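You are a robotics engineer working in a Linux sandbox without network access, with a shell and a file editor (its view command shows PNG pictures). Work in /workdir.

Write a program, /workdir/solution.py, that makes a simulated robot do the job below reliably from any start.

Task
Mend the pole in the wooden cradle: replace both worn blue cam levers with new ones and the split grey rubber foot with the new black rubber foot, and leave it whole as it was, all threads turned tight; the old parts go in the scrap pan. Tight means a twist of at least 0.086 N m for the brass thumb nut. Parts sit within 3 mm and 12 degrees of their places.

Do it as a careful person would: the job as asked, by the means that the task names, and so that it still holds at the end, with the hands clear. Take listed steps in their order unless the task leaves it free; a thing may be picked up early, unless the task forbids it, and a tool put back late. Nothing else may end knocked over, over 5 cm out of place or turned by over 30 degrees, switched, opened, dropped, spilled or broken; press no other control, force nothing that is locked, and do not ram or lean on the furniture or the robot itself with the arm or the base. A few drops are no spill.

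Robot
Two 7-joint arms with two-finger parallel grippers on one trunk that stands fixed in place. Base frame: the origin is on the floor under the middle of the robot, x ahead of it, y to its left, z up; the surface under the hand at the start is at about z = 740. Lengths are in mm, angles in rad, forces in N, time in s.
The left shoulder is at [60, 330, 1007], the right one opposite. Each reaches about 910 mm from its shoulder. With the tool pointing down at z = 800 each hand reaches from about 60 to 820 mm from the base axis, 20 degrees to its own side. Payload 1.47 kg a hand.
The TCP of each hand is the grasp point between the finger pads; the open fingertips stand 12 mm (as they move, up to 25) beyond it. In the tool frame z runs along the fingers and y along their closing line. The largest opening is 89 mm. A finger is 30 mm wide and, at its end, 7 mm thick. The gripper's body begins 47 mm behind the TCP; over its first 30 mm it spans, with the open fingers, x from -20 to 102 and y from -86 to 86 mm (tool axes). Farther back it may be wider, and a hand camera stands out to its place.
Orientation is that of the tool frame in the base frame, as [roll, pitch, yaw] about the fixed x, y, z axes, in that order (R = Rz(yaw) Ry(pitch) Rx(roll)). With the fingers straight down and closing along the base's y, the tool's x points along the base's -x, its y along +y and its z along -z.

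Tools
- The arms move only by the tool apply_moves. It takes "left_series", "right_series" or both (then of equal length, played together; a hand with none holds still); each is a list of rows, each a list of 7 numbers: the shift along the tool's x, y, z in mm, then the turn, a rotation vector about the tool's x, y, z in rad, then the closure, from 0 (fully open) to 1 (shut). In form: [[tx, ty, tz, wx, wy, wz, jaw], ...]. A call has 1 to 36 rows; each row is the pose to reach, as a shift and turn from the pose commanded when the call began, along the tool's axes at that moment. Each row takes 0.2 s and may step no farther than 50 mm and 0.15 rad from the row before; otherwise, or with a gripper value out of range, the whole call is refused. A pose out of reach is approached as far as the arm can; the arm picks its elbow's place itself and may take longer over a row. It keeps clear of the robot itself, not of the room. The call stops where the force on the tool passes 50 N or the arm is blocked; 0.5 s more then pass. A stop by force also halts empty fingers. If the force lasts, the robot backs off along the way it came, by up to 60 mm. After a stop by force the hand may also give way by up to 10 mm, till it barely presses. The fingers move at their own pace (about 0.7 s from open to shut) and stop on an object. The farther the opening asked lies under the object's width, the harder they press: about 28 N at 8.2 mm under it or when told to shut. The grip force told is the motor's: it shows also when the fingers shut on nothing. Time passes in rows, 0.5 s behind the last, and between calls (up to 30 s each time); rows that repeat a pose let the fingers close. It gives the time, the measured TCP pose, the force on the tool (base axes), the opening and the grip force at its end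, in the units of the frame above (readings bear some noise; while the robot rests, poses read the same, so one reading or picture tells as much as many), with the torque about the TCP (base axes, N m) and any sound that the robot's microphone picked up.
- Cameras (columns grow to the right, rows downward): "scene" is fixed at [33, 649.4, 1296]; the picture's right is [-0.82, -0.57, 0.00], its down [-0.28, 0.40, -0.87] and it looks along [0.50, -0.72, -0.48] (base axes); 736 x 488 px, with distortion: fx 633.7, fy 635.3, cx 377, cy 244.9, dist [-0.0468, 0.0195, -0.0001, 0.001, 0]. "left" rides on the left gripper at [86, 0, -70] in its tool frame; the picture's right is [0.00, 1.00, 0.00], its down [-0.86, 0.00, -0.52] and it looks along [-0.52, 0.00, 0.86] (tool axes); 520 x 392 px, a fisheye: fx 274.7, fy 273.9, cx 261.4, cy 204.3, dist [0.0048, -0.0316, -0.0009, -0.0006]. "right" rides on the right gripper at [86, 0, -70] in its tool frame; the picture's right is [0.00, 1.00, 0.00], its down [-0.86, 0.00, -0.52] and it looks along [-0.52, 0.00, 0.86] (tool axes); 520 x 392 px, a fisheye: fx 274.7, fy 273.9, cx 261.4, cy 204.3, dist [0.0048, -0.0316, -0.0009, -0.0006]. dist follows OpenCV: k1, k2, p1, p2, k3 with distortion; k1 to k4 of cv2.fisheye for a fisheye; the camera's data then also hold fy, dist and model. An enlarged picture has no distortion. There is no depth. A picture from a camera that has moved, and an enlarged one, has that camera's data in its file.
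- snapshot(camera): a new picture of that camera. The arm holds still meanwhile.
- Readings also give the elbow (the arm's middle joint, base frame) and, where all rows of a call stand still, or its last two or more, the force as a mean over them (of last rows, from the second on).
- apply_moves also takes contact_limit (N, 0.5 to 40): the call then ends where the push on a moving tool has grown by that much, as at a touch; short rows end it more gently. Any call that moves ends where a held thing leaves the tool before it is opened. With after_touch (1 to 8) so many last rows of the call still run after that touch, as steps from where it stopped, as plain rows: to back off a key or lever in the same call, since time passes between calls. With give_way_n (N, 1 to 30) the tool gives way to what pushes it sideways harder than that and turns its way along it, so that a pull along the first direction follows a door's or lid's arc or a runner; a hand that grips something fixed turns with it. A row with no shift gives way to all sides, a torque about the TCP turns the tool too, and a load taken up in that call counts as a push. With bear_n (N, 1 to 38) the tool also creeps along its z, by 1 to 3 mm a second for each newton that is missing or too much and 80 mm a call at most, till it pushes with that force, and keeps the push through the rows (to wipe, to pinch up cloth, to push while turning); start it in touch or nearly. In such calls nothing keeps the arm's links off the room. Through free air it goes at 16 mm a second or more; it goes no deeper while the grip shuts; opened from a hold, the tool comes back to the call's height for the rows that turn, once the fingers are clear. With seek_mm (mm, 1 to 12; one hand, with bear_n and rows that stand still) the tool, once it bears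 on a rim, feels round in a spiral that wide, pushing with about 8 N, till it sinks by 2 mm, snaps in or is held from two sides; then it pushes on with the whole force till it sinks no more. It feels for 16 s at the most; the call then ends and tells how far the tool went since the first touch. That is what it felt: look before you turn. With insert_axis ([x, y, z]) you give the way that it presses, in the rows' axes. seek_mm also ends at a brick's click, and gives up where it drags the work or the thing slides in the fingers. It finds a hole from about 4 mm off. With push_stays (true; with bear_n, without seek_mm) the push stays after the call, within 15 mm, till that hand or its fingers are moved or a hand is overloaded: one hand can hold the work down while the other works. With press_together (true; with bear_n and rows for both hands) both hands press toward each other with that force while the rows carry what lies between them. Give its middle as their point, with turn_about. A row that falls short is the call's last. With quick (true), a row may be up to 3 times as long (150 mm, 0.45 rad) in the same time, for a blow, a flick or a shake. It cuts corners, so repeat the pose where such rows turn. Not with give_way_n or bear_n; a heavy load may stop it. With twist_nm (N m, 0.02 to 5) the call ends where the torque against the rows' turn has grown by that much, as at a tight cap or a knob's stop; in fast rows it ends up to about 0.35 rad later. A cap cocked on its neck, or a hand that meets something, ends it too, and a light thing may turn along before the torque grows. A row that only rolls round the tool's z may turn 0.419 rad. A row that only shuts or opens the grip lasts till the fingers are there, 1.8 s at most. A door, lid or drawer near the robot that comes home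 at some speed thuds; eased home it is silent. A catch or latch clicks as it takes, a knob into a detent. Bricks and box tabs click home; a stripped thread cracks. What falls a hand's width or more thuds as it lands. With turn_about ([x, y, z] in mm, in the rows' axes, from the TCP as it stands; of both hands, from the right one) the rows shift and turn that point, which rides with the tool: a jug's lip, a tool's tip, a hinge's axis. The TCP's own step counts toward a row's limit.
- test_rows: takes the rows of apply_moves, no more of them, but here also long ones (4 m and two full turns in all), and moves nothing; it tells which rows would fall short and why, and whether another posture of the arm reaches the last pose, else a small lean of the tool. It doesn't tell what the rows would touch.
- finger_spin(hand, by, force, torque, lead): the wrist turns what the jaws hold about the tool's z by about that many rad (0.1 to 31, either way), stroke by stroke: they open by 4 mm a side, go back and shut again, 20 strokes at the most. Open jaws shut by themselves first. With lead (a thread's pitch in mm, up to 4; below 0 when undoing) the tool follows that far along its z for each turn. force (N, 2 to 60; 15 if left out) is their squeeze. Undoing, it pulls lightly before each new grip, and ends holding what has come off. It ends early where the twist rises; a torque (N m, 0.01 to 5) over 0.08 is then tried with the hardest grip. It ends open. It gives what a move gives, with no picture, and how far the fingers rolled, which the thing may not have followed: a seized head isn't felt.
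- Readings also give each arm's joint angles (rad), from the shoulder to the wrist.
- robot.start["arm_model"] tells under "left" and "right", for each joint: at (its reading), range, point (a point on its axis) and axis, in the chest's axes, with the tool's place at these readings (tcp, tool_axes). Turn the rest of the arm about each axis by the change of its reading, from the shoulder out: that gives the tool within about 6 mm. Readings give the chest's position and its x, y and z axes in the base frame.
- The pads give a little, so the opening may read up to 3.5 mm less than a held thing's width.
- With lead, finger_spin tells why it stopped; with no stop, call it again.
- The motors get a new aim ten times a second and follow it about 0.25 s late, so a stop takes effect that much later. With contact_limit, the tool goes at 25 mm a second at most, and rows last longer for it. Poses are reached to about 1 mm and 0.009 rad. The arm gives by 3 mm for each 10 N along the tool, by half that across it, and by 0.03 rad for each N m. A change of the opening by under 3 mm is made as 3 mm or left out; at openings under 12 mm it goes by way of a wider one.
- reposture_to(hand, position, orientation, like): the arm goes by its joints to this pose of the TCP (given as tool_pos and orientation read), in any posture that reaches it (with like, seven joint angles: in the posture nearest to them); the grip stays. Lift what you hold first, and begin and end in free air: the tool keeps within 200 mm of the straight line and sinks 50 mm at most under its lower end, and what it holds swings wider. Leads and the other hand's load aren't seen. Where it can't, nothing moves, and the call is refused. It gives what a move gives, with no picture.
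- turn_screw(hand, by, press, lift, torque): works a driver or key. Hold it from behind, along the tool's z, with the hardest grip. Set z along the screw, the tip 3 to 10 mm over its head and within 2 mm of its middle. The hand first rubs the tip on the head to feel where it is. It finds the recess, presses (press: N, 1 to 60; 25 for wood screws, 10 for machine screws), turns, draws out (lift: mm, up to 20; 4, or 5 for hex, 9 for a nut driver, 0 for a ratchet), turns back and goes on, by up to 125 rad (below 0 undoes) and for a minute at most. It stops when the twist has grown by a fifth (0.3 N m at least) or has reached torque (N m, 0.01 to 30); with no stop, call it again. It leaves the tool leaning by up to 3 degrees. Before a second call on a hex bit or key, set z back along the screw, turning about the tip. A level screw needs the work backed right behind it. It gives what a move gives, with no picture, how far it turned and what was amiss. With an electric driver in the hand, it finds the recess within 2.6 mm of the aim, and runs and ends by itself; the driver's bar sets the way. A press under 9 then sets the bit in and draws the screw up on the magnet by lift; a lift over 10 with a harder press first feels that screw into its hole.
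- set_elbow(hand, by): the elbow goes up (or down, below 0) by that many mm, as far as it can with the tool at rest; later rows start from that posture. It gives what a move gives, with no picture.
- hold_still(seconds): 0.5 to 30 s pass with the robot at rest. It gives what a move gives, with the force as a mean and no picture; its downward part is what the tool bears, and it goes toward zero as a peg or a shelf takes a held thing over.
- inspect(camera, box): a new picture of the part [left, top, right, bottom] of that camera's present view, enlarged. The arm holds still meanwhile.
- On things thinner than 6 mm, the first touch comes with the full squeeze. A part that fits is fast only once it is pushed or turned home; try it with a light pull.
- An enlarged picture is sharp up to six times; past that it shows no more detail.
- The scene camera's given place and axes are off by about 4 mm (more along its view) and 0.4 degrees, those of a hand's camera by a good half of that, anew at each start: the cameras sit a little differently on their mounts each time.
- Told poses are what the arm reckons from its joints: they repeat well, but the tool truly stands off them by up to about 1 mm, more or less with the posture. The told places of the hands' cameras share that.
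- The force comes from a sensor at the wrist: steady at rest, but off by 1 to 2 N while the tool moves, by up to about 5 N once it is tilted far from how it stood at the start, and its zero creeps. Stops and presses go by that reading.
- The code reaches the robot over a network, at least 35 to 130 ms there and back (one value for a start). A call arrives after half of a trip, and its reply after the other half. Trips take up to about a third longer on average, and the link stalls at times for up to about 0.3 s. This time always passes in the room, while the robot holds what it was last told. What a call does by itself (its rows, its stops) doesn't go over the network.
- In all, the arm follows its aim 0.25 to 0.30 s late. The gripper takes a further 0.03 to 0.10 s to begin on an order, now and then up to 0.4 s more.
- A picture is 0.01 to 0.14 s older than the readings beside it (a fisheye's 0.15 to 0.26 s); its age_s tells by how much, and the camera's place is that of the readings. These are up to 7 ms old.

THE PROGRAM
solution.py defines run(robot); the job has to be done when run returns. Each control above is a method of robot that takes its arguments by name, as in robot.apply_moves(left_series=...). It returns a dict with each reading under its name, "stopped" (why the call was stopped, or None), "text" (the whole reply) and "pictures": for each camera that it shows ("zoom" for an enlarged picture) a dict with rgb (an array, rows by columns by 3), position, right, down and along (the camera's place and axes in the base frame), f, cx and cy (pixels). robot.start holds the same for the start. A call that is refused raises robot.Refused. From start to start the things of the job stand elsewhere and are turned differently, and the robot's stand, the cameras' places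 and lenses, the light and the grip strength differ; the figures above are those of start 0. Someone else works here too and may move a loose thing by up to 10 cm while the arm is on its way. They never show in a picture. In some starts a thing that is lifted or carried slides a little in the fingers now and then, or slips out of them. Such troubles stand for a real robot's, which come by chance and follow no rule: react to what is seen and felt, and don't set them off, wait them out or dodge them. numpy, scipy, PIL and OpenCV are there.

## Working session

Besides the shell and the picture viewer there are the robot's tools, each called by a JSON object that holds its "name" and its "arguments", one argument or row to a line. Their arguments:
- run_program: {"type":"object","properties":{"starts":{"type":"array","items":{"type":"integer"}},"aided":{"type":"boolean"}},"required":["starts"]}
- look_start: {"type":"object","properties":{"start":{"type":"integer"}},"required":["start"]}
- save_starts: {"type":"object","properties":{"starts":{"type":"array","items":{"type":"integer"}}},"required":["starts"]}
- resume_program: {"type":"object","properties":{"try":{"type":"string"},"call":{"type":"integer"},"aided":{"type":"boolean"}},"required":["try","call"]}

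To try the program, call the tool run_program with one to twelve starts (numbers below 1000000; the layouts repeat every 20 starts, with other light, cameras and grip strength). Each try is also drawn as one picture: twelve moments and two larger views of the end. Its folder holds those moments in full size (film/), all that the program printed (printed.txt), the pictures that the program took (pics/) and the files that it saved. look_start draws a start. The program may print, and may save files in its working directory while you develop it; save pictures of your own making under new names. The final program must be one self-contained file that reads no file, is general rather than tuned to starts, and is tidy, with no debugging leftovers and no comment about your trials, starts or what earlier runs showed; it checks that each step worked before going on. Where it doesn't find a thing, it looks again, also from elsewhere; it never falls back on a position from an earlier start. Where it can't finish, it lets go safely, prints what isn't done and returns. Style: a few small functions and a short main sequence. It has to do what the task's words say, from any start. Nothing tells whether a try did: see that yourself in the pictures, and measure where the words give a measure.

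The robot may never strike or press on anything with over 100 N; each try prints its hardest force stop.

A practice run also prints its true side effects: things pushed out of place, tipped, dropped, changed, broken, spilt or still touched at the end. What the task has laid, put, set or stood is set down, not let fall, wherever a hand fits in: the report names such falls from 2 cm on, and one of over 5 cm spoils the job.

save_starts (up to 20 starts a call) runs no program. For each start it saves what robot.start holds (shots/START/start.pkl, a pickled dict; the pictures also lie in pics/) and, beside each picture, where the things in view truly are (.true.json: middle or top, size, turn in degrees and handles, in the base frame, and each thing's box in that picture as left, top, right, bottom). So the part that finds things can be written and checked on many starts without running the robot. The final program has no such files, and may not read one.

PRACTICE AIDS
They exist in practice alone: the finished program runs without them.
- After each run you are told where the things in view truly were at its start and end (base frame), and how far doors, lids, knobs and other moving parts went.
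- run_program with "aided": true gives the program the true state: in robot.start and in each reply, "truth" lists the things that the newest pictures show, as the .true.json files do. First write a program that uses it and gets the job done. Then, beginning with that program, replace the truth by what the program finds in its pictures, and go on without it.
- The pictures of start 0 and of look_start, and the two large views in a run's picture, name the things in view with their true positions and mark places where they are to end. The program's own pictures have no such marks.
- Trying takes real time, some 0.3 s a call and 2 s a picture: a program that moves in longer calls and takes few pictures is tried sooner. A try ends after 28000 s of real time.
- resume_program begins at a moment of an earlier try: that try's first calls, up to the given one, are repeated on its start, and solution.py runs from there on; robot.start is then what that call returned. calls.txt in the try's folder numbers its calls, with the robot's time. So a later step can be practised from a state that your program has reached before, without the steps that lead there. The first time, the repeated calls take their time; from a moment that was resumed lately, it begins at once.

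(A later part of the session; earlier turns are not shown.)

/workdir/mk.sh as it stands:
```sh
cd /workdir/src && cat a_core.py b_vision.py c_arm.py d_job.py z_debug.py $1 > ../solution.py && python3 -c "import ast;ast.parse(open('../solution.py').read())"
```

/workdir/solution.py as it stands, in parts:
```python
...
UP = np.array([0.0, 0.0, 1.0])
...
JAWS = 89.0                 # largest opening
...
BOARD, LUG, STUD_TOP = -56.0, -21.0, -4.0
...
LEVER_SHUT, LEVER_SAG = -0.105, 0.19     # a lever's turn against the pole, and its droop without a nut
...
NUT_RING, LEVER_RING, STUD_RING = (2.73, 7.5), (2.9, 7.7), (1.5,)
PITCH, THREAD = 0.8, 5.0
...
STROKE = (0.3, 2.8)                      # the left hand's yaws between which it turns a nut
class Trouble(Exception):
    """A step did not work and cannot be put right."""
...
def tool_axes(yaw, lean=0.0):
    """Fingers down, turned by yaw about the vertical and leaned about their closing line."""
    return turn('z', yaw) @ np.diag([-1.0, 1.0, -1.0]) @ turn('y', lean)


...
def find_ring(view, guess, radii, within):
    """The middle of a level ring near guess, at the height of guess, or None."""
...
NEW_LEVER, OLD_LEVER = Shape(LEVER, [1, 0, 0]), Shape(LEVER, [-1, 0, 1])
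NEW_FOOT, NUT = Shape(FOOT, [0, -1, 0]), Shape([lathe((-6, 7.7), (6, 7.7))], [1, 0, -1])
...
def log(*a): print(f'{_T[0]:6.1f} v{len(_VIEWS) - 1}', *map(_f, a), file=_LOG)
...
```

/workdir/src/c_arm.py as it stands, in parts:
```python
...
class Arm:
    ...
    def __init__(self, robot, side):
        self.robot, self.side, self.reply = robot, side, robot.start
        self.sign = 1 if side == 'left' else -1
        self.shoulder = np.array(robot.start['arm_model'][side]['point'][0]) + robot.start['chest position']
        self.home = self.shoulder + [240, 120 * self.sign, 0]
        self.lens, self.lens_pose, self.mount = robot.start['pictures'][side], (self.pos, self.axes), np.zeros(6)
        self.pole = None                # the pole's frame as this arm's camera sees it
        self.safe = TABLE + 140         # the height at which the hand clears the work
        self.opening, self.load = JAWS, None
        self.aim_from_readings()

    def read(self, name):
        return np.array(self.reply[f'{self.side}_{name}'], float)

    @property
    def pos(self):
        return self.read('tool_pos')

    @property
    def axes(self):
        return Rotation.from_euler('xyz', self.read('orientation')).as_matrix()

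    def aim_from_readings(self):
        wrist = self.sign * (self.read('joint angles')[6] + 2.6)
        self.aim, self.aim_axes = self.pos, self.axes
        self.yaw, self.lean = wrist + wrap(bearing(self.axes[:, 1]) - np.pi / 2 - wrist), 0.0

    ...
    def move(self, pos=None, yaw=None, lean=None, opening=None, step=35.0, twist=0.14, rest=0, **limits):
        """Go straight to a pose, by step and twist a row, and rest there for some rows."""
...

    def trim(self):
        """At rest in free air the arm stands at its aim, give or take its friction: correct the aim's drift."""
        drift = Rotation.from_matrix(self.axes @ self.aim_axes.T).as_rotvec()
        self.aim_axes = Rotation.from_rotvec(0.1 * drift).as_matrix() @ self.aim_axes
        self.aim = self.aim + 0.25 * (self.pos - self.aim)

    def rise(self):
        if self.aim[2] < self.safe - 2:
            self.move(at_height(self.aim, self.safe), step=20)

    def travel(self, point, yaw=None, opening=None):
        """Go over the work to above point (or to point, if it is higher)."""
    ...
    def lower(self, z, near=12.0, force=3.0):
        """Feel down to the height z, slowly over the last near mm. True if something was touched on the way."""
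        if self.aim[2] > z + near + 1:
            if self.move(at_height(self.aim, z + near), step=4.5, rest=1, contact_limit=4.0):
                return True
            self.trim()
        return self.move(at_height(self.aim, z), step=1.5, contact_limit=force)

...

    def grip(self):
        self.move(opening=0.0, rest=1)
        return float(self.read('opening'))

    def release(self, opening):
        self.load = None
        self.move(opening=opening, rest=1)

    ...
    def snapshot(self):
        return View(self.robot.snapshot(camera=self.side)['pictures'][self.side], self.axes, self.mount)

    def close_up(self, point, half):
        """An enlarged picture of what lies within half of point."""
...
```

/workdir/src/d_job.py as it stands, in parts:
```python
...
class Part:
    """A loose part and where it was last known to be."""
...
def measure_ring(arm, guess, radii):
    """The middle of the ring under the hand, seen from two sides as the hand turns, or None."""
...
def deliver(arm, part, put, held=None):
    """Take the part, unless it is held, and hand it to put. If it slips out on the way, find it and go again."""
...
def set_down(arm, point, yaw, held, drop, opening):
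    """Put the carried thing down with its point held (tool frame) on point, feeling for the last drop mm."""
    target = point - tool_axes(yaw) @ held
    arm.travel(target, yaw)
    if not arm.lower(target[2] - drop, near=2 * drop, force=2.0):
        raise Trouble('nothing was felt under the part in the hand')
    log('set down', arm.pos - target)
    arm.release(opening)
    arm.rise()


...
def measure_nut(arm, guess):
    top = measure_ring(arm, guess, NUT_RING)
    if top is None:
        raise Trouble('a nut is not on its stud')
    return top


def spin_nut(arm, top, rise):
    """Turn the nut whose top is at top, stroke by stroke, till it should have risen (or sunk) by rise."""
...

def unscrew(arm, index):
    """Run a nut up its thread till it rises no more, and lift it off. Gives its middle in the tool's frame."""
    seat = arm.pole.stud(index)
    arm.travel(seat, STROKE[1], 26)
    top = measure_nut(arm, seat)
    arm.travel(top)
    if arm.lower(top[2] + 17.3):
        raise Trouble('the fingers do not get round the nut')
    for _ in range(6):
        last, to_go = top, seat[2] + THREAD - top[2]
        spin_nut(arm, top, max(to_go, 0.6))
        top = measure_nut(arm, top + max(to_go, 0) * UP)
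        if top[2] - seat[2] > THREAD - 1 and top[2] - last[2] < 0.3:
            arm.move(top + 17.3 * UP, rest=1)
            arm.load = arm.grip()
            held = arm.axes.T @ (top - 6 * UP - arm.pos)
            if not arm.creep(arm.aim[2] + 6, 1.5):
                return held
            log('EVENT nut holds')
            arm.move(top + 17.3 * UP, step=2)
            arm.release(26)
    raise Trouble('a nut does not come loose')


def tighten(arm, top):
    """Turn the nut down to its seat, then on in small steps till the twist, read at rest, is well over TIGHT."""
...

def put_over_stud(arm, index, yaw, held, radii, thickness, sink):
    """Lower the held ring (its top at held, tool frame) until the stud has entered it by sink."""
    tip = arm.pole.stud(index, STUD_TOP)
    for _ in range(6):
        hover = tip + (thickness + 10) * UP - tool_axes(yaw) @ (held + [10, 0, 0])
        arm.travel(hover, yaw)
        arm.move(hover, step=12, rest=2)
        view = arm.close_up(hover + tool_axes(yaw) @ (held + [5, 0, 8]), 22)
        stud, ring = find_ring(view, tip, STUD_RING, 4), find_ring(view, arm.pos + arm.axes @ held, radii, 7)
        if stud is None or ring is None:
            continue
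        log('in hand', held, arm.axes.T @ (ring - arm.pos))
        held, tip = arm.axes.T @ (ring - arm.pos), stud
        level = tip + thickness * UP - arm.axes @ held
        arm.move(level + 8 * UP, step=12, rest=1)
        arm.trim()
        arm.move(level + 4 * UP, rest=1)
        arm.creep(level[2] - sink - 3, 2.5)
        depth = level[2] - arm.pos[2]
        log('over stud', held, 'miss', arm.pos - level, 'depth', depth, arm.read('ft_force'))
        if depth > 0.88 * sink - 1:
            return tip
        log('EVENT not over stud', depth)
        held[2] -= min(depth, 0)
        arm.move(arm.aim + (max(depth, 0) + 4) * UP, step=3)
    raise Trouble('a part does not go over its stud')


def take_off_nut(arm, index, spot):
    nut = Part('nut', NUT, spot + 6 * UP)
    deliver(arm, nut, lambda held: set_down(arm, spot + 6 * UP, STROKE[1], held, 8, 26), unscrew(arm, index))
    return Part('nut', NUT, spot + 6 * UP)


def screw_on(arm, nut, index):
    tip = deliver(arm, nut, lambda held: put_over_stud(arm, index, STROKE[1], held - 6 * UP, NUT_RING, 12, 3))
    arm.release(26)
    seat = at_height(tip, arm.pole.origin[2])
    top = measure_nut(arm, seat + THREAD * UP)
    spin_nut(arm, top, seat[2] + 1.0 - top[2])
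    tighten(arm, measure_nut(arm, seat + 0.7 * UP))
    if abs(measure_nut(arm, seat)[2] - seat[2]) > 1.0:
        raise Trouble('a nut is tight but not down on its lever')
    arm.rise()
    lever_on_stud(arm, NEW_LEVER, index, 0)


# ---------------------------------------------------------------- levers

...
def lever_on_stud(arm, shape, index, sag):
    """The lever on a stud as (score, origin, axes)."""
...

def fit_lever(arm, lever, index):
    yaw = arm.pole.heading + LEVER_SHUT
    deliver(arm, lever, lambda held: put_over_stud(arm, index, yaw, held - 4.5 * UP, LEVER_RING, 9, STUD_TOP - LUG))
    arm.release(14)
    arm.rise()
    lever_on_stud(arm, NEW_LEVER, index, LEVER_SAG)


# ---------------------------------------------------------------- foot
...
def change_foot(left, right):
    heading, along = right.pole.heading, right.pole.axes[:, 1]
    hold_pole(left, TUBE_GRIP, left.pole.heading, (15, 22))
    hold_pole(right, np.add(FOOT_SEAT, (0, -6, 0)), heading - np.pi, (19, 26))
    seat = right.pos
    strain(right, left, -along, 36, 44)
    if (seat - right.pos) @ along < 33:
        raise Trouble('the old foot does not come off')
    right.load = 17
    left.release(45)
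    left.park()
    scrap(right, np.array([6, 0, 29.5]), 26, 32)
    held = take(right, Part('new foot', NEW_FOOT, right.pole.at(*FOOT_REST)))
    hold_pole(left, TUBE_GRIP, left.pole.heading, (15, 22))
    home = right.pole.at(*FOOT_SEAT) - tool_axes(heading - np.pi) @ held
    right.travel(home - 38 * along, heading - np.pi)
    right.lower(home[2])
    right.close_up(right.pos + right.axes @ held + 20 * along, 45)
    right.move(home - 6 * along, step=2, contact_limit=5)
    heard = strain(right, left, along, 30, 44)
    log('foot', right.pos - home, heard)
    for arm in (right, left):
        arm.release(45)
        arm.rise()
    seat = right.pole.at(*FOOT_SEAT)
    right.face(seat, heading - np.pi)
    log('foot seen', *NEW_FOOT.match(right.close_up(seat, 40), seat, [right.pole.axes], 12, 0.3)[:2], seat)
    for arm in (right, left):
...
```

```bash
cd /workdir && awk '$1>=1060 && $1<=1175' runs/017_start41/log.txt | grep -E "~" | cut -c1-100 | awk '$1<1076 || $1>1128'
```

```text
1061.8   ~r [661.6 8.4 865.6] e [2.0 -1.2 0.4] y -1.57 F [-0.6 -0.9 -1.9] op 44.8 20  
1064.8   ~r [661.0 8.9 816.2] e [0.9 -0.4 0.0] y -1.57 F [-0.5 -0.5 -1.6] op 44.8 12  
1067.2   ~r [661.1 8.9 804.2] e [0.8 -0.3 0.0] y -1.57 F [-0.3 -0.6 -1.7] op 44.8 9  
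1068.7   ~r [659.5 8.9 804.3] e [-0.8 -0.3 0.1] y -1.57 F [-4.1 -1.9 -0.2] op 22.8 2  
1069.6   ~r [659.4 8.6 804.3] e [-0.9 2.4 0.1] y -1.57 F [-3.4 2.0 -1.0] op 22.8 2  
1070.7   ~r [659.3 8.5 804.4] e [-1.0 5.3 0.2] y -1.57 F [-0.4 6.1 -1.5] op 22.8 2  
1071.7   ~r [658.7 8.3 804.6] e [-1.6 8.1 0.4] y -1.57 F [2.5 11.3 -1.6] op 22.8 2  
1072.7   ~l [658.8 354.7 804.3] e [-0.4 0.1 0.1] y 1.57 F [-1.5 -1.2 0.4] op 17.9 2  
1073.5   ~l [658.7 354.7 804.4] e [-0.5 -2.9 0.2] y 1.57 F [-1.9 -3.5 0.3] op 17.9 1  
1074.5   ~r [661.6 -3.5 804.1] e [1.3 -0.7 -0.1] y -1.57 F [-0.5 -0.7 -1.5] op 22.8 2  pop
1075.5   ~l [658.8 357.2 804.3] e [-0.4 -0.4 0.1] y 1.57 F [-1.8 -0.2 -0.1] op 17.9 2  
1128.8   ~l [659.4 354.3 815.8] e [0.1 -0.2 -0.4] y 1.57 F [-0.6 0.2 -0.2] op 45.2 12  
1131.0   ~l [659.4 354.2 804.2] e [0.1 -0.3 0.0] y 1.57 F [-0.3 0.4 -0.2] op 45.2 8  
1132.5   ~l [659.0 354.3 804.2] e [-0.3 -0.2 0.0] y 1.57 F [-3.0 0.7 0.0] op 17.9 2  
1133.8   ~r [560.3 104.9 865.6] e [0.2 -0.0 0.4] y -1.57 F [-0.3 -1.1 -1.8] op 16.3 4  
1135.8   ~r [660.4 -27.2 865.2] e [0.3 -0.3 0.0] y -1.57 F [-0.2 -0.8 -1.8] op 16.3 7  
1138.9   ~r [660.3 -27.4 817.5] e [0.1 -0.4 -0.2] y -1.57 F [-0.2 -1.0 -2.0] op 16.3 12  
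1141.0   ~r [660.0 -27.0 805.2] e [-0.2 0.1 -0.5] y -1.57 F [-0.1 -0.6 -1.8] op 16.3 8  
1145.1   ~r [660.2 4.8 806.2] e [0.0 -0.3 0.5] y -1.57 F [-0.3 -1.1 -2.0] op 22.8 17  
1146.1   ~r [659.6 8.2 805.4] e [-0.6 0.1 -0.3] y -1.57 F [-1.0 -1.0 -1.5] op 22.8 2  
1147.1   ~r [659.8 8.9 805.1] e [-0.4 -2.2 -0.6] y -1.57 F [-5.1 -5.3 0.3] op 22.8 2  
1148.1   ~r [659.7 10.2 805.2] e [-0.5 -3.9 -0.5] y -1.57 F [-4.5 -6.6 0.8] op 22.8 2  
1149.1   ~r [660.0 11.4 805.4] e [-0.2 -5.7 -0.3] y -1.57 F [-6.8 -9.4 1.3] op 22.8 2  
1150.1   ~r [660.1 11.7 805.4] e [-0.1 -8.4 -0.3] y -1.57 F [-8.4 -13.0 1.5] op 22.8 2  
1151.1   ~l [658.7 357.0 804.0] e [-0.6 2.5 -0.2] y 1.57 F [-3.2 4.1 -0.4] op 17.9 2  
1151.9   ~l [658.7 357.0 804.0] e [-0.6 2.5 -0.2] y 1.57 F [-3.2 4.2 -0.5] op 17.9 1  
1152.9   ~r [660.3 11.9 805.3] e [0.1 -11.2 -0.4] y -1.57 F [-10.4 -17.1 2.8] op 22.8 2  
1153.9   ~l [658.7 357.0 804.0] e [-0.6 2.5 -0.2] y 1.57 F [-3.0 4.2 -0.6] op 17.9 2  
1154.8   ~l [658.7 357.0 804.0] e [-0.6 5.5 -0.2] y 1.57 F [-4.0 8.1 0.0] op 17.9 1  
1155.8   ~r [660.6 12.1 805.0] e [0.4 -14.0 -0.7] y -1.57 F [-11.5 -21.4 4.2] op 22.8 2  
1156.8   ~l [658.8 357.1 804.0] e [-0.5 5.6 -0.2] y 1.57 F [-3.6 8.1 -0.1] op 17.9 2  
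1157.6   ~l [658.8 357.1 804.0] e [-0.5 8.6 -0.2] y 1.57 F [-5.4 11.5 0.8] op 17.9 1  
1158.5   ~r [663.6 13.4 804.8] e [3.4 -15.7 -0.9] y -1.57 F [-5.6 -21.3 2.2] op 22.8 2  
1159.6   ~l [660.7 358.0 804.2] e [1.4 9.5 0.0] y 1.57 F [-0.9 12.0 0.1] op 17.9 2  
1160.4   ~l [660.7 358.0 804.2] e [1.4 9.5 0.0] y 1.57 F [-0.9 12.2 0.0] op 17.9 1  
1161.4   ~r [663.8 13.7 804.7] e [3.6 -18.4 -1.0] y -1.57 F [-7.1 -25.3 3.1] op 22.8 2  
1162.4   ~l [660.7 358.0 804.2] e [1.4 9.5 0.0] y 1.57 F [-0.7 12.4 0.0] op 17.9 2  
1163.2   ~l [660.6 358.0 804.2] e [1.3 12.5 0.0] y 1.57 F [-0.2 16.0 0.3] op 17.9 1  
1164.2   ~r [663.7 14.7 805.2] e [3.5 -20.4 -0.5] y -1.57 F [-11.8 -28.9 5.1] op 22.8 2  snap
1165.0   ~r [663.6 14.6 805.2] e [3.4 -14.5 -0.5] y -1.57 F [-6.2 -20.8 2.2] op 22.8 1  
1165.8   ~l [660.6 358.0 804.2] e [1.3 6.5 0.0] y 1.57 F [1.7 8.1 -0.4] op 17.9 1  
1166.6   ~r [663.5 14.3 805.4] e [3.3 -8.8 -0.3] y -1.57 F [-0.9 -11.4 1.0] op 22.8 1  
1167.4   ~l [660.5 358.0 804.2] e [1.2 3.5 0.0] y 1.57 F [0.0 5.3 -0.3] op 17.9 1  
1168.2   ~r [662.0 13.9 805.5] e [1.8 -3.2 -0.2] y -1.57 F [0.4 -3.9 -1.1] op 22.8 1  
1169.0   ~l [660.3 357.7 803.8] e [1.0 3.2 -0.4] y 1.57 F [0.1 3.6 -0.3] op 17.9 1  
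1169.8   ~r [661.9 12.6 805.7] e [1.7 -1.3 0.0] y -1.57 F [3.0 -1.6 -1.9] op 22.8 1  
1170.6   ~l [660.2 356.7 804.1] e [0.9 2.2 -0.1] y 1.57 F [0.7 3.4 -0.4] op 17.9 1  
1172.0   ~r [660.6 13.8 805.8] e [0.4 -0.1 0.1] y -1.57 F [0.3 -1.0 -2.1] op 45.2 2  
1174.0   ~r [659.4 13.4 864.0] e [-0.8 -0.5 -1.2] y -1.57 F [0.2 -0.8 -2.0] op 45.2 3  
```

```bash
cd /workdir && cp -r src tmp/src_017 && cat > tmp/ed.py <<'E'
import re
def sub(path, old, new):
    path='/workdir/src/'+path
    s=open(path).read(); assert s.count(old)==1,(path,old,s.count(old)); open(path,'w').write(s.replace(old,new))
def func(path, name, new):
    """replace a top-level function or method by name"""
    path='/workdir/src/'+path
    s=open(path).read()
    m=re.search(r'^( *)def '+name+r'\(.*\n(?:(?:\1 +.*|)\n)*', s, re.M); assert m,name
    body=m.group(0); tail=len(body)-len(body.rstrip('\n'))
    open(path,'w').write(s[:m.start()]+(new.strip('\n')+'\n'*tail if new else '')+s[m.end():])
E
python3 - <<'E'
exec(open('/workdir/tmp/ed.py').read())
sub('c_arm.py', "        self.opening, self.load = JAWS, None\n", "        self.opening, self.load, self.tare = JAWS, None, self.read('ft_force')\n")
sub('c_arm.py', "    def aim_from_readings(self):", '''    @property
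    def force(self):
        return self.read('ft_force') - self.tare

    def aim_from_readings(self):''')
func('c_arm.py','trim','''
    def trim(self):
        """At rest in free air the arm stands at its aim and bears no force: correct the drift of both."""
        drift = Rotation.from_matrix(self.axes @ self.aim_axes.T).as_rotvec()
        self.aim_axes = Rotation.from_rotvec(0.1 * drift).as_matrix() @ self.aim_axes
        self.aim, self.tare = self.aim + 0.25 * (self.pos - self.aim), self.read('ft_force')
''')
func('c_arm.py','creep','''
    def nudge(self, direction, step):
        """A small step that gives way to forces across it. Gives the force against direction, read at rest."""
        across = self.force - (self.force @ direction) * direction
        self.move(self.aim + step * direction + 0.3 * across * (np.linalg.norm(across) > 1.0), rest=1)
        return -self.force @ direction

    def creep(self, direction, way, force):
        """Go that way in small steps. True if the force against them passed force first."""
        return any(self.nudge(direction, 0.8) > force for _ in range(int(np.ceil(way / 0.8))))
''')
func('c_arm.py','grip','''
    def grip(self):
        self.tare = self.read('ft_force')
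        self.move(opening=0.0, rest=1)
        return float(self.read('opening'))
''')
func('d_job.py','unscrew','''
def unscrew(arm, index):
    """Run a nut up its thread till it rises no more, and grip it. Gives its middle in the tool's frame."""
    arm.travel(arm.pole.stud(index), STROKE[1], 26)
    top = seat = measure_nut(arm, arm.pole.stud(index))
    arm.travel(top)
    if arm.lower(top[2] + 17.3):
        raise Trouble('the fingers do not get round the nut')
    for _ in range(6):
        last, to_go = top, seat[2] + THREAD - top[2]
        spin_nut(arm, top, max(to_go, 0.6))
        top = measure_nut(arm, top + max(to_go, 0) * UP)
        if top[2] - seat[2] > THREAD - 1 and top[2] - last[2] < 0.3:
            arm.move(top + 17.3 * UP, rest=1)
            arm.load = arm.grip()
            return arm.axes.T @ (top - 6 * UP - arm.pos)
    raise Trouble('a nut does not come loose')
''')
func('d_job.py','take_off_nut','''
def take_off_nut(arm, index, spot):
    def lift_and_set_down(held):
        arm.creep(UP, 7, 4.0)
        log('nut lifted', arm.force)
        if arm.force[2] < -1.2:
            arm.creep(-UP, 7, 0.0)
            raise Trouble('a nut hangs on its thread')
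        set_down(arm, spot + 6 * UP, STROKE[1], held, 8, 26)

    deliver(arm, Part('nut', NUT, spot + 6 * UP), lift_and_set_down, unscrew(arm, index))
    return Part('nut', NUT, spot + 6 * UP)
''')
func('d_job.py','put_over_stud','''
def measure_stud(arm, index):
    """The tip of a bare stud."""
    arm.travel(arm.pole.stud(index), opening=26)
    tip = measure_ring(arm, arm.pole.stud(index, STUD_TOP), STUD_RING)
    if tip is None:
        raise Trouble('a stud is not to be seen')
    return tip


def put_over_stud(arm, tip, yaw, held, radii, thickness, sink):
    """Lower the held ring (its top at held, tool frame) until the stud with this tip has entered it by sink."""
    for attempt in range(6):
        hover = tip + (thickness + 10) * UP - tool_axes(yaw) @ (held + [10, 0, 0])
        arm.travel(hover, yaw)
        arm.move(hover, step=12, rest=2)
        view = arm.close_up(hover + tool_axes(yaw) @ (held + [5, 0, 8]), 22)
        stud, ring = find_ring(view, tip, STUD_RING, 4), find_ring(view, arm.pos + arm.axes @ held, radii, 7)
        if stud is None or ring is None:
            continue
        eye, ring = (arm.axes.T @ (point - arm.pos) for point in (view.eye, ring))
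        log('in hand', held, ring, arm.axes.T @ (stud - tip))
        # A part that slides in the fingers sinks. Once it has touched the stud, its height is known instead.
        held = ring if attempt else eye + (ring - eye) * (held[0] - eye[0]) / (ring[0] - eye[0])
        level = stud + thickness * UP - arm.axes @ held
        arm.move(level + 8 * UP, step=12, rest=1)
        arm.trim()
        arm.move(level + 4 * UP, rest=1)
        arm.creep(-UP, sink + 7, 2.5)
        depth = level[2] - arm.pos[2]
        log('over stud', held, 'miss', arm.axes.T @ (arm.pos - level), 'depth', depth, arm.force)
        if depth > 0.88 * sink - 1.3:
            return
        log('EVENT not over stud', depth)
        held[2] -= min(depth, 0)
        arm.creep(UP, max(depth, 0) + 4, 4.0)
    raise Trouble('a part does not go over its stud')
''')
func('d_job.py','screw_on','''
def screw_on(arm, nut, index):
    tip = measure_stud(arm, index)
    deliver(arm, nut, lambda held: put_over_stud(arm, tip, STROKE[1], held - 6 * UP, NUT_RING, 12, 3))
    arm.release(26)
    seat = tip - STUD_TOP * UP
    top = measure_nut(arm, seat + THREAD * UP)
    spin_nut(arm, top, 1.0 - THREAD)
    tighten(arm, measure_nut(arm, seat + 0.7 * UP))
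    if top[2] - measure_nut(arm, seat)[2] < THREAD - 1.2:
        raise Trouble('a nut is tight but not down on its lever')
    arm.rise()
    lever_on_stud(arm, NEW_LEVER, index, 0)
''')
func('d_job.py','fit_lever','''
def fit_lever(arm, lever, index):
    tip, yaw = measure_stud(arm, index), arm.pole.heading + LEVER_SHUT
    deliver(arm, lever, lambda held: put_over_stud(arm, tip, yaw, held - 4.5 * UP, LEVER_RING, 9, STUD_TOP - LUG))
    arm.release(14)
    arm.rise()
    lever_on_stud(arm, NEW_LEVER, index, LEVER_SAG)
''')
func('d_job.py','strain','''
def strain(right, left, direction, way):
    """Move the right hand along the pole by way, or till a snap, the left bearing what would shift the board."""
    start, heard, borne = right.pos, '', 0.0
    for _ in range(60):
        force = right.nudge(direction, 3.0)
        heard += str(right.reply.get('heard', ''))
        log('strain', right.force, left.force, (right.pos - start) @ direction, heard)
        if (right.pos - start) @ direction > way or force > 43 or 'snap' in heard:
            break
        if force - borne > 9 or borne > force + 2:
            borne = left.nudge(-direction, np.clip(0.6 * (force - borne - 3), -10, 5) if force > 3 else -0.6 * borne)
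    for _ in range(12):
        loaded = max((left, right), key=lambda arm: np.linalg.norm(arm.force))
        if np.linalg.norm(loaded.force) > 3:
            loaded.move(loaded.aim + 0.45 * loaded.force * min(1, 10 / np.linalg.norm(loaded.force)), rest=1)
    log('eased', right.force, left.force)
    return heard
''')
sub('d_job.py','strain(right, left, -along, 36, 44)','strain(right, left, -along, 36)')
sub('d_job.py','strain(right, left, along, 30, 44)','strain(right, left, along, 30)')
sub('d_job.py',"    log('set down', arm.pos - target)\n","    log('set down', arm.pos - target, arm.snapshot() and '')\n")
E
sh mk.sh; python3 -m pyflakes solution.py | head
```

```text
python3.13: No module named pyflakes
```

{"name": "run_program", "arguments": {
  "starts": [60,61,64,67,69,70,71,72,79,82,88,97]
}}

```text
start 60: the program ran to its end; ended at 1197 s after 668 calls; force stops 0; side effects: none; picture: runs/018_start60/film.png
truly, at the start (base frame, mm): white cam lever middle [410.0, 228.0, 770.0], turned -90.0 degrees; white cam lever middle [410.0, 128.0, 770.0], turned -90.0 degrees; brass thumb nut middle [486.0, 20.0, 805.0], turned -90.0 degrees; brass thumb nut middle [486.0, -55.0, 805.0], turned -90.0 degrees; black rubber foot middle [408.0, -90.0, 767.0], turned -90.0 degrees; worn blue cam lever middle [488.0, 38.0, 799.0], turned -90.0 degrees; worn blue cam lever middle [488.0, -37.0, 799.0], turned -90.0 degrees; split grey rubber foot middle [508.0, -184.0, 787.0], turned 180.0 degrees; scrap pan middle [507.0, -390.0, 773.0], turned 86.0 degrees; teal hire pole middle [500.0, 135.0, 793.0], turned -90.0 degrees; pole service board middle [458.0, 40.0, 769.0], turned -90.0 degrees
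truly, at the end (base frame, mm): white cam lever middle [489.0, -36.0, 799.0], turned -93.0 degrees; brass thumb nut middle [486.0, 21.0, 805.0], turned 124.0 degrees; brass thumb nut middle [486.0, -54.0, 805.0], turned 119.0 degrees; black rubber foot middle [508.0, -183.0, 787.0], turned -1.0 degrees; worn blue cam lever middle [501.0, -388.0, 768.0], turned 97.0 degrees; worn blue cam lever middle [477.0, -388.0, 768.0], turned 96.0 degrees; split grey rubber foot middle [529.0, -385.0, 769.0], turned 161.0 degrees; scrap pan middle [506.0, -390.0, 773.0], turned 86.0 degrees; green hiking shorts middle [529.0, -642.0, 773.0], its own corners (two of the hem, then the upper outer ends) [[482.0, -632.0, 741.0], [487.0, -749.0, 741.0], [596.0, -764.0, 745.0], [622.0, -615.0, 743.0]], the middle of its top edge [551.0, -719.0, 741.0], 19% lying open; teal hire pole middle [500.0, 136.0, 793.0], turned -90.0 degrees

start 61: the program ran to its end; ended at 686 s after 331 calls; force stops 0; side effects: scrap pan is still touched; picture: runs/018_start61/film.png
truly, at the start (base frame, mm): white cam lever middle [560.0, 428.0, 770.0], turned -90.0 degrees; white cam lever middle [560.0, 328.0, 770.0], turned -90.0 degrees; brass thumb nut middle [636.0, 220.0, 805.0], turned -90.0 degrees; brass thumb nut middle [636.0, 145.0, 805.0], turned -90.0 degrees; black rubber foot middle [558.0, 110.0, 767.0], turned -90.0 degrees; worn blue cam lever middle [638.0, 238.0, 799.0], turned -90.0 degrees; worn blue cam lever middle [638.0, 163.0, 799.0], turned -90.0 degrees; split grey rubber foot middle [658.0, 16.0, 787.0], turned 180.0 degrees; scrap pan middle [611.0, -141.0, 773.0], turned 7.0 degrees
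truly, at the end (base frame, mm): white cam lever middle [560.0, 428.0, 770.0], turned -90.0 degrees; white cam lever middle [560.0, 328.0, 770.0], turned -90.0 degrees; brass thumb nut middle [568.0, 245.0, 761.0], turned 124.0 degrees; brass thumb nut middle [567.0, 181.0, 761.0], turned -86.0 degrees; worn blue cam lever middle [576.0, -143.0, 768.0], turned 96.0 degrees; scrap pan middle [607.0, -143.0, 773.0], turned 6.0 degrees; green hiking shorts middle [679.0, -443.0, 773.0], its own corners (two of the hem, then the upper outer ends) [[631.0, -433.0, 741.0], [637.0, -550.0, 741.0], [746.0, -564.0, 745.0], [772.0, -415.0, 743.0]], the middle of its top edge [700.0, -519.0, 741.0], 19% lying open; pole service board middle [608.0, 240.0, 769.0], turned -90.0 degrees; teal hire pole middle [651.0, 336.0, 793.0], turned -90.0 degrees
FAILED Trouble('the old lever could not be picked up') ['scrap_lever', 'deliver', 'take'] 683.1

start 64: the program ran to its end; ended at 1172 s after 663 calls; force stops 0; side effects: none; picture: runs/018_start64/film.png
truly, at the start (base frame, mm): white cam lever middle [460.0, 328.0, 770.0], turned -90.0 degrees; white cam lever middle [460.0, 228.0, 770.0], turned -90.0 degrees; brass thumb nut middle [536.0, 120.0, 805.0], turned -90.0 degrees; brass thumb nut middle [536.0, 45.0, 805.0], turned -90.0 degrees; black rubber foot middle [458.0, 10.0, 767.0], turned -90.0 degrees; worn blue cam lever middle [538.0, 138.0, 799.0], turned -90.0 degrees; worn blue cam lever middle [538.0, 63.0, 799.0], turned -90.0 degrees; split grey rubber foot middle [558.0, -84.0, 787.0], turned 180.0 degrees; scrap pan middle [415.0, -254.0, 773.0], turned -4.0 degrees; teal hire pole middle [551.0, 235.0, 793.0], turned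 -90.0 degrees; pole service board middle [508.0, 140.0, 769.0], turned -90.0 degrees
truly, at the end (base frame, mm): white cam lever middle [539.0, 138.0, 799.0], turned -92.0 degrees; white cam lever middle [539.0, 63.0, 799.0], turned -93.0 degrees; brass thumb nut middle [537.0, 120.0, 805.0], turned 117.0 degrees; brass thumb nut middle [537.0, 45.0, 805.0], turned 120.0 degrees; black rubber foot middle [558.0, -84.0, 787.0], turned 0.0 degrees; worn blue cam lever middle [408.0, -250.0, 768.0], turned 96.0 degrees; worn blue cam lever middle [388.0, -250.0, 768.0], turned 97.0 degrees; split grey rubber foot middle [441.0, -252.0, 769.0], turned 161.0 degrees; scrap pan middle [416.0, -254.0, 773.0], turned -4.0 degrees; teal hire pole middle [551.0, 235.0, 793.0], turned -90.0 degrees; green hiking shorts middle [579.0, -543.0, 773.0], its own corners (two of the hem, then the upper outer ends) [[531.0, -533.0, 741.0], [537.0, -650.0, 741.0], [646.0, -664.0, 745.0], [672.0, -515.0, 743.0]], the middle of its top edge [600.0, -619.0, 741.0], 19% lying open

start 67: the program ran to its end; ended at 879 s after 544 calls; force stops 0; side effects: cam lever is still touched; picture: runs/018_start67/film.png
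truly, at the start (base frame, mm): white cam lever middle [410.0, 378.0, 770.0], turned -90.0 degrees; white cam lever middle [410.0, 278.0, 770.0], turned -90.0 degrees; brass thumb nut middle [486.0, 170.0, 805.0], turned -90.0 degrees; brass thumb nut middle [486.0, 95.0, 805.0], turned -90.0 degrees; black rubber foot middle [408.0, 60.0, 767.0], turned -90.0 degrees; worn blue cam lever middle [488.0, 188.0, 799.0], turned -90.0 degrees; worn blue cam lever middle [488.0, 113.0, 799.0], turned -90.0 degrees; split grey rubber foot middle [508.0, -34.0, 787.0], turned 180.0 degrees; scrap pan middle [344.0, -126.0, 771.0], turned 95.0 degrees; teal hire pole middle [500.0, 285.0, 793.0], turned -90.0 degrees; pole service board middle [458.0, 190.0, 769.0], turned -90.0 degrees; pole leaflet middle [711.0, 237.0, 873.0], turned -99.0 degrees
truly, at the end (base frame, mm): white cam lever middle [489.0, 185.0, 825.0], turned -89.0 degrees; white cam lever middle [488.0, 112.0, 797.0], turned -88.0 degrees; brass thumb nut middle [417.0, 193.0, 761.0], turned 124.0 degrees; brass thumb nut middle [416.0, 130.0, 761.0], turned 124.0 degrees; black rubber foot middle [408.0, 60.0, 767.0], turned -90.0 degrees; worn blue cam lever middle [337.0, -126.0, 764.0], turned 98.0 degrees; worn blue cam lever middle [321.0, -126.0, 761.0], turned 99.0 degrees; split grey rubber foot middle [509.0, -35.0, 787.0], turned 177.0 degrees; scrap pan middle [343.0, -126.0, 771.0], turned 95.0 degrees; pole service board middle [458.0, 190.0, 769.0], turned -90.0 degrees; teal hire pole middle [501.0, 284.0, 793.0], turned -90.0 degrees; pole leaflet middle [711.0, 237.0, 873.0], turned -99.0 degrees; green hiking shorts middle [529.0, -492.0, 773.0], its own corners (two of the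 hem, then the upper outer ends) [[481.0, -482.0, 741.0], [487.0, -599.0, 741.0], [596.0, -614.0, 745.0], [622.0, -465.0, 743.0]], the middle of its top edge [551.0, -569.0, 741.0], 19% lying open
FAILED Trouble('a part does not go over its stud') ['fit_lever', 'deliver', '<lambda>', 'put_over_stud'] 875.6

start 69: the program ran to its end; ended at 1195 s after 667 calls; force stops 0; side effects: none; picture: runs/018_start69/film.png
truly, at the start (base frame, mm): white cam lever middle [360.0, 278.0, 770.0], turned -90.0 degrees; white cam lever middle [360.0, 178.0, 770.0], turned -90.0 degrees; brass thumb nut middle [436.0, 70.0, 805.0], turned -90.0 degrees; brass thumb nut middle [436.0, -5.0, 805.0], turned -90.0 degrees; black rubber foot middle [358.0, -40.0, 767.0], turned -90.0 degrees; worn blue cam lever middle [438.0, 88.0, 799.0], turned -90.0 degrees; worn blue cam lever middle [438.0, 13.0, 799.0], turned -90.0 degrees; split grey rubber foot middle [458.0, -134.0, 787.0], turned 180.0 degrees; scrap pan middle [298.0, -232.0, 772.0], turned -121.0 degrees; teal hire pole middle [450.0, 185.0, 793.0], turned -90.0 degrees; pole service board middle [408.0, 90.0, 769.0], turned -90.0 degrees; pole leaflet middle [765.0, 154.0, 873.0], turned -99.0 degrees
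truly, at the end (base frame, mm): white cam lever middle [438.0, 90.0, 799.0], turned -92.0 degrees; white cam lever middle [438.0, 15.0, 799.0], turned -93.0 degrees; brass thumb nut middle [436.0, 72.0, 805.0], turned 122.0 degrees; brass thumb nut middle [436.0, -3.0, 805.0], turned 122.0 degrees; black rubber foot middle [458.0, -132.0, 787.0], turned 0.0 degrees; worn blue cam lever middle [266.0, -232.0, 758.0], turned 85.0 degrees; worn blue cam lever middle [255.0, -232.0, 755.0], turned 98.0 degrees; split grey rubber foot middle [282.0, -222.0, 764.0], turned -22.0 degrees; scrap pan middle [298.0, -233.0, 772.0], turned -122.0 degrees; green hiking shorts middle [479.0, -592.0, 773.0], its own corners (two of the hem, then the upper outer ends) [[432.0, -582.0, 741.0], [437.0, -699.0, 741.0], [546.0, -714.0, 745.0], [572.0, -565.0, 743.0]], the middle of its top edge [501.0, -669.0, 741.0], 19% lying open; teal hire pole middle [450.0, 187.0, 793.0], turned -90.0 degrees

start 70: the program ran to its end; ended at 797 s after 437 calls; force stops 0; side effects: none; picture: runs/018_start70/film.png
truly, at the start (base frame, mm): white cam lever middle [460.0, 328.0, 770.0], turned -90.0 degrees; white cam lever middle [460.0, 228.0, 770.0], turned -90.0 degrees; brass thumb nut middle [536.0, 120.0, 805.0], turned -90.0 degrees; brass thumb nut middle [536.0, 45.0, 805.0], turned -90.0 degrees; black rubber foot middle [458.0, 10.0, 767.0], turned -90.0 degrees; worn blue cam lever middle [538.0, 138.0, 799.0], turned -90.0 degrees; worn blue cam lever middle [538.0, 63.0, 799.0], turned -90.0 degrees; split grey rubber foot middle [558.0, -84.0, 787.0], turned 180.0 degrees; scrap pan middle [409.0, -201.0, 773.0], turned 136.0 degrees; pole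 service board middle [508.0, 140.0, 769.0], turned -90.0 degrees; teal hire pole middle [550.0, 235.0, 793.0], turned -90.0 degrees
truly, at the end (base frame, mm): white cam lever middle [488.0, 235.0, 764.0], turned -80.0 degrees; brass thumb nut middle [466.0, 144.0, 761.0], turned 160.0 degrees; worn blue cam lever middle [401.0, -201.0, 768.0], turned 96.0 degrees; worn blue cam lever middle [378.0, -202.0, 768.0], turned 97.0 degrees; scrap pan middle [407.0, -202.0, 773.0], turned 135.0 degrees; teal hire pole middle [550.0, 233.0, 793.0], turned -90.0 degrees; pole service board middle [508.0, 140.0, 769.0], turned -90.0 degrees; green hiking shorts middle [579.0, -542.0, 773.0], its own corners (two of the hem, then the upper outer ends) [[531.0, -532.0, 741.0], [537.0, -649.0, 741.0], [646.0, -664.0, 745.0], [672.0, -515.0, 743.0]], the middle of its top edge [601.0, -619.0, 741.0], 19% lying open; pole leaflet middle [808.0, 86.0, 873.0], turned -97.0 degrees
FAILED Trouble('the new lever was not found') ['fit_lever', 'deliver', 'take', 'look_for'] 793.4

start 71: the program ran to its end; ended at 1198 s after 660 calls; force stops 0; side effects: none; picture: runs/018_start71/film.png
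truly, at the start (base frame, mm): white cam lever middle [360.0, 378.0, 770.0], turned -90.0 degrees; white cam lever middle [360.0, 278.0, 770.0], turned -90.0 degrees; brass thumb nut middle [436.0, 170.0, 805.0], turned -90.0 degrees; brass thumb nut middle [436.0, 95.0, 805.0], turned -90.0 degrees; black rubber foot middle [358.0, 60.0, 767.0], turned -90.0 degrees; worn blue cam lever middle [438.0, 188.0, 799.0], turned -90.0 degrees; worn blue cam lever middle [438.0, 113.0, 799.0], turned -90.0 degrees; split grey rubber foot middle [458.0, -34.0, 787.0], turned 180.0 degrees; scrap pan middle [344.0, -228.0, 773.0], turned -171.0 degrees; teal hire pole middle [451.0, 285.0, 793.0], turned -90.0 degrees; pole service board middle [408.0, 190.0, 769.0], turned -90.0 degrees; pole leaflet middle [680.0, 170.0, 873.0], turned -76.0 degrees
truly, at the end (base frame, mm): white cam lever middle [438.0, 189.0, 799.0], turned -92.0 degrees; white cam lever middle [439.0, 114.0, 799.0], turned -93.0 degrees; brass thumb nut middle [436.0, 171.0, 805.0], turned 113.0 degrees; brass thumb nut middle [436.0, 96.0, 805.0], turned 122.0 degrees; black rubber foot middle [458.0, -33.0, 787.0], turned 0.0 degrees; worn blue cam lever middle [337.0, -228.0, 768.0], turned 96.0 degrees; worn blue cam lever middle [313.0, -225.0, 768.0], turned 96.0 degrees; split grey rubber foot middle [368.0, -228.0, 769.0], turned 161.0 degrees; scrap pan middle [343.0, -228.0, 773.0], turned -171.0 degrees; teal hire pole middle [450.0, 286.0, 793.0], turned -90.0 degrees; green hiking shorts middle [479.0, -493.0, 773.0], its own corners (two of the hem, then the upper outer ends) [[431.0, -483.0, 741.0], [437.0, -600.0, 741.0], [546.0, -614.0, 745.0], [572.0, -465.0, 743.0]], the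 middle of its top edge [500.0, -569.0, 741.0], 19% lying open; pole service board middle [408.0, 190.0, 769.0], turned -90.0 degrees

start 72: the program ran to its end; ended at 1220 s after 691 calls; force stops 0; side effects: none; picture: runs/018_start72/film.png
truly, at the start (base frame, mm): white cam lever middle [510.0, 278.0, 770.0], turned -90.0 degrees; white cam lever middle [510.0, 178.0, 770.0], turned -90.0 degrees; brass thumb nut middle [586.0, 70.0, 805.0], turned -90.0 degrees; brass thumb nut middle [586.0, -5.0, 805.0], turned -90.0 degrees; black rubber foot middle [508.0, -40.0, 767.0], turned -90.0 degrees; worn blue cam lever middle [588.0, 88.0, 799.0], turned -90.0 degrees; worn blue cam lever middle [588.0, 13.0, 799.0], turned -90.0 degrees; split grey rubber foot middle [608.0, -134.0, 787.0], turned 180.0 degrees; scrap pan middle [570.0, -258.0, 773.0], turned -152.0 degrees; teal hire pole middle [600.0, 185.0, 793.0], turned -90.0 degrees; pole service board middle [558.0, 90.0, 769.0], turned -90.0 degrees
truly, at the end (base frame, mm): white cam lever middle [588.0, 89.0, 799.0], turned -92.0 degrees; white cam lever middle [588.0, 14.0, 799.0], turned -92.0 degrees; brass thumb nut middle [586.0, 71.0, 805.0], turned 161.0 degrees; brass thumb nut middle [586.0, -4.0, 805.0], turned 122.0 degrees; black rubber foot middle [607.0, -133.0, 787.0], turned -180.0 degrees; worn blue cam lever middle [561.0, -261.0, 768.0], turned 97.0 degrees; worn blue cam lever middle [537.0, -259.0, 768.0], turned 96.0 degrees; split grey rubber foot middle [592.0, -258.0, 769.0], turned 161.0 degrees; scrap pan middle [568.0, -258.0, 773.0], turned -153.0 degrees; teal hire pole middle [600.0, 186.0, 793.0], turned -90.0 degrees; green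 hiking shorts middle [629.0, -592.0, 773.0], its own corners (two of the hem, then the upper outer ends) [[582.0, -582.0, 741.0], [587.0, -699.0, 741.0], [696.0, -714.0, 745.0], [722.0, -565.0, 743.0]], the middle of its top edge [651.0, -669.0, 741.0], 19% lying open

start 79: the program ran to its end; ended at 650 s after 327 calls; force stops 0; side effects: scrap pan is still touched; picture: runs/018_start79/film.png
truly, at the start (base frame, mm): white cam lever middle [410.0, 428.0, 770.0], turned -90.0 degrees; white cam lever middle [410.0, 328.0, 770.0], turned -90.0 degrees; brass thumb nut middle [486.0, 220.0, 805.0], turned -90.0 degrees; brass thumb nut middle [486.0, 145.0, 805.0], turned -90.0 degrees; black rubber foot middle [408.0, 110.0, 767.0], turned -90.0 degrees; worn blue cam lever middle [488.0, 238.0, 799.0], turned -90.0 degrees; worn blue cam lever middle [488.0, 163.0, 799.0], turned -90.0 degrees; split grey rubber foot middle [508.0, 16.0, 787.0], turned 180.0 degrees; scrap pan middle [395.0, -148.0, 773.0], turned 91.0 degrees; teal hire pole middle [500.0, 335.0, 793.0], turned -90.0 degrees; pole service board middle [458.0, 240.0, 769.0], turned -90.0 degrees
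truly, at the end (base frame, mm): white cam lever middle [410.0, 428.0, 770.0], turned -90.0 degrees; white cam lever middle [410.0, 328.0, 770.0], turned -90.0 degrees; brass thumb nut middle [418.0, 246.0, 761.0], turned 124.0 degrees; brass thumb nut middle [419.0, 181.0, 761.0], turned 125.0 degrees; worn blue cam lever middle [361.0, -146.0, 768.0], turned 97.0 degrees; scrap pan middle [392.0, -149.0, 773.0], turned 91.0 degrees; teal hire pole middle [501.0, 336.0, 793.0], turned -90.0 degrees; green hiking shorts middle [529.0, -442.0, 773.0], its own corners (two of the hem, then the upper outer ends) [[481.0, -432.0, 741.0], [487.0, -549.0, 741.0], [596.0, -564.0, 745.0], [622.0, -415.0, 743.0]], the middle of its top edge [551.0, -519.0, 741.0], 19% lying open; pole service board middle [458.0, 240.0, 769.0], turned -90.0 degrees
FAILED Trouble('the old lever could not be picked up') ['scrap_lever', 'deliver', 'take'] 647.0

start 82: the program ran to its end; ended at 923 s after 493 calls; force stops 0; side effects: none; picture: runs/018_start82/film.png
truly, at the start (base frame, mm): white cam lever middle [510.0, 328.0, 770.0], turned -90.0 degrees; white cam lever middle [510.0, 228.0, 770.0], turned -90.0 degrees; brass thumb nut middle [586.0, 120.0, 805.0], turned -90.0 degrees; brass thumb nut middle [586.0, 45.0, 805.0], turned -90.0 degrees; black rubber foot middle [508.0, 10.0, 767.0], turned -90.0 degrees; worn blue cam lever middle [588.0, 138.0, 799.0], turned -90.0 degrees; worn blue cam lever middle [588.0, 63.0, 799.0], turned -90.0 degrees; split grey rubber foot middle [608.0, -84.0, 787.0], turned 180.0 degrees; scrap pan middle [557.0, -313.0, 771.0], turned -25.0 degrees; pole service board middle [558.0, 140.0, 769.0], turned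 -90.0 degrees; teal hire pole middle [600.0, 235.0, 793.0], turned -90.0 degrees
truly, at the end (base frame, mm): white cam lever middle [588.0, 140.0, 797.0], turned -87.0 degrees; white cam lever middle [589.0, 65.0, 799.0], turned -93.0 degrees; brass thumb nut middle [518.0, 145.0, 761.0], turned 126.0 degrees; brass thumb nut middle [587.0, 46.0, 805.0], turned 118.0 degrees; black rubber foot middle [508.0, 10.0, 767.0], turned -90.0 degrees; worn blue cam lever middle [550.0, -309.0, 766.0], turned 96.0 degrees; worn blue cam lever middle [525.0, -310.0, 766.0], turned 95.0 degrees; split grey rubber foot middle [608.0, -83.0, 787.0], turned 179.0 degrees; scrap pan middle [558.0, -314.0, 770.0], turned -26.0 degrees; pole service board middle [558.0, 140.0, 769.0], turned -90.0 degrees; teal hire pole middle [601.0, 236.0, 793.0], turned -90.0 degrees; pole leaflet middle [858.0, 121.0, 873.0], turned -87.0 degrees; green hiking shorts middle [629.0, -542.0, 773.0], its own corners (two of the hem, then the upper outer ends) [[581.0, -532.0, 741.0], [587.0, -649.0, 741.0], [696.0, -664.0, 745.0], [722.0, -515.0, 743.0]], the middle of its top edge [651.0, -619.0, 741.0], 19% lying open
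FAILED Trouble('a nut is tight but not down on its lever') ['screw_on'] 920.0

start 88: the program ran to its end; ended at 1227 s after 669 calls; force stops 0; side effects: none; picture: runs/018_start88/film.png
truly, at the start (base frame, mm): white cam lever middle [510.0, 378.0, 770.0], turned -90.0 degrees; white cam lever middle [510.0, 278.0, 770.0], turned -90.0 degrees; brass thumb nut middle [586.0, 170.0, 805.0], turned -90.0 degrees; brass thumb nut middle [586.0, 95.0, 805.0], turned -90.0 degrees; black rubber foot middle [508.0, 60.0, 767.0], turned -90.0 degrees; worn blue cam lever middle [588.0, 188.0, 799.0], turned -90.0 degrees; worn blue cam lever middle [588.0, 113.0, 799.0], turned -90.0 degrees; split grey rubber foot middle [608.0, -34.0, 787.0], turned 180.0 degrees; scrap pan middle [486.0, -157.0, 773.0], turned -41.0 degrees; pole service board middle [558.0, 190.0, 769.0], turned -90.0 degrees
truly, at the end (base frame, mm): white cam lever middle [587.0, 189.0, 799.0], turned -92.0 degrees; white cam lever middle [587.0, 114.0, 799.0], turned -91.0 degrees; brass thumb nut middle [585.0, 171.0, 805.0], turned 119.0 degrees; brass thumb nut middle [586.0, 96.0, 805.0], turned 120.0 degrees; black rubber foot middle [607.0, -33.0, 787.0], turned -180.0 degrees; worn blue cam lever middle [478.0, -160.0, 768.0], turned 97.0 degrees; worn blue cam lever middle [455.0, -161.0, 768.0], turned 96.0 degrees; split grey rubber foot middle [509.0, -157.0, 769.0], turned 161.0 degrees; scrap pan middle [484.0, -158.0, 773.0], turned -41.0 degrees; teal hire pole middle [599.0, 286.0, 793.0], turned -90.0 degrees; green hiking shorts middle [629.0, -493.0, 773.0], its own corners (two of the hem, then the upper outer ends) [[581.0, -483.0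, 741.0], [587.0, -600.0, 741.0], [696.0, -614.0, 745.0], [722.0, -465.0, 743.0]], the middle of its top edge [650.0, -569.0, 741.0], 19% lying open; pole service board middle [556.0, 190.0, 769.0], turned -90.0 degrees

start 97: the program ran to its end; ended at 1184 s after 666 calls; force stops 0; side effects: none; picture: runs/018_start97/film.png
truly, at the start (base frame, mm): white cam lever middle [460.0, 378.0, 770.0], turned -90.0 degrees; white cam lever middle [460.0, 278.0, 770.0], turned -90.0 degrees; brass thumb nut middle [536.0, 170.0, 805.0], turned -90.0 degrees; brass thumb nut middle [536.0, 95.0, 805.0], turned -90.0 degrees; black rubber foot middle [458.0, 60.0, 767.0], turned -90.0 degrees; worn blue cam lever middle [538.0, 188.0, 799.0], turned -90.0 degrees; worn blue cam lever middle [538.0, 113.0, 799.0], turned -90.0 degrees; split grey rubber foot middle [558.0, -34.0, 787.0], turned 180.0 degrees; scrap pan middle [459.0, -247.0, 773.0], turned -161.0 degrees; teal hire pole middle [550.0, 285.0, 793.0], turned -90.0 degrees; pole service board middle [508.0, 190.0, 769.0], turned -90.0 degrees
truly, at the end (base frame, mm): white cam lever middle [539.0, 189.0, 799.0], turned -92.0 degrees; white cam lever middle [539.0, 114.0, 799.0], turned -93.0 degrees; brass thumb nut middle [537.0, 171.0, 805.0], turned 121.0 degrees; brass thumb nut middle [537.0, 96.0, 805.0], turned 116.0 degrees; black rubber foot middle [559.0, -33.0, 787.0], turned -180.0 degrees; worn blue cam lever middle [451.0, -244.0, 768.0], turned 97.0 degrees; worn blue cam lever middle [427.0, -244.0, 768.0], turned 95.0 degrees; split grey rubber foot middle [479.0, -245.0, 769.0], turned 161.0 degrees; scrap pan middle [458.0, -247.0, 773.0], turned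 -161.0 degrees; teal hire pole middle [551.0, 286.0, 793.0], turned -90.0 degrees; green hiking shorts middle [579.0, -492.0, 773.0], its own corners (two of the hem, then the upper outer ends) [[531.0, -482.0, 741.0], [537.0, -599.0, 741.0], [646.0, -614.0, 745.0], [672.0, -465.0, 743.0]], the middle of its top edge [601.0, -569.0, 741.0], 19% lying open; pole service board middle [508.0, 190.0, 769.0], turned -90.0 degrees
```

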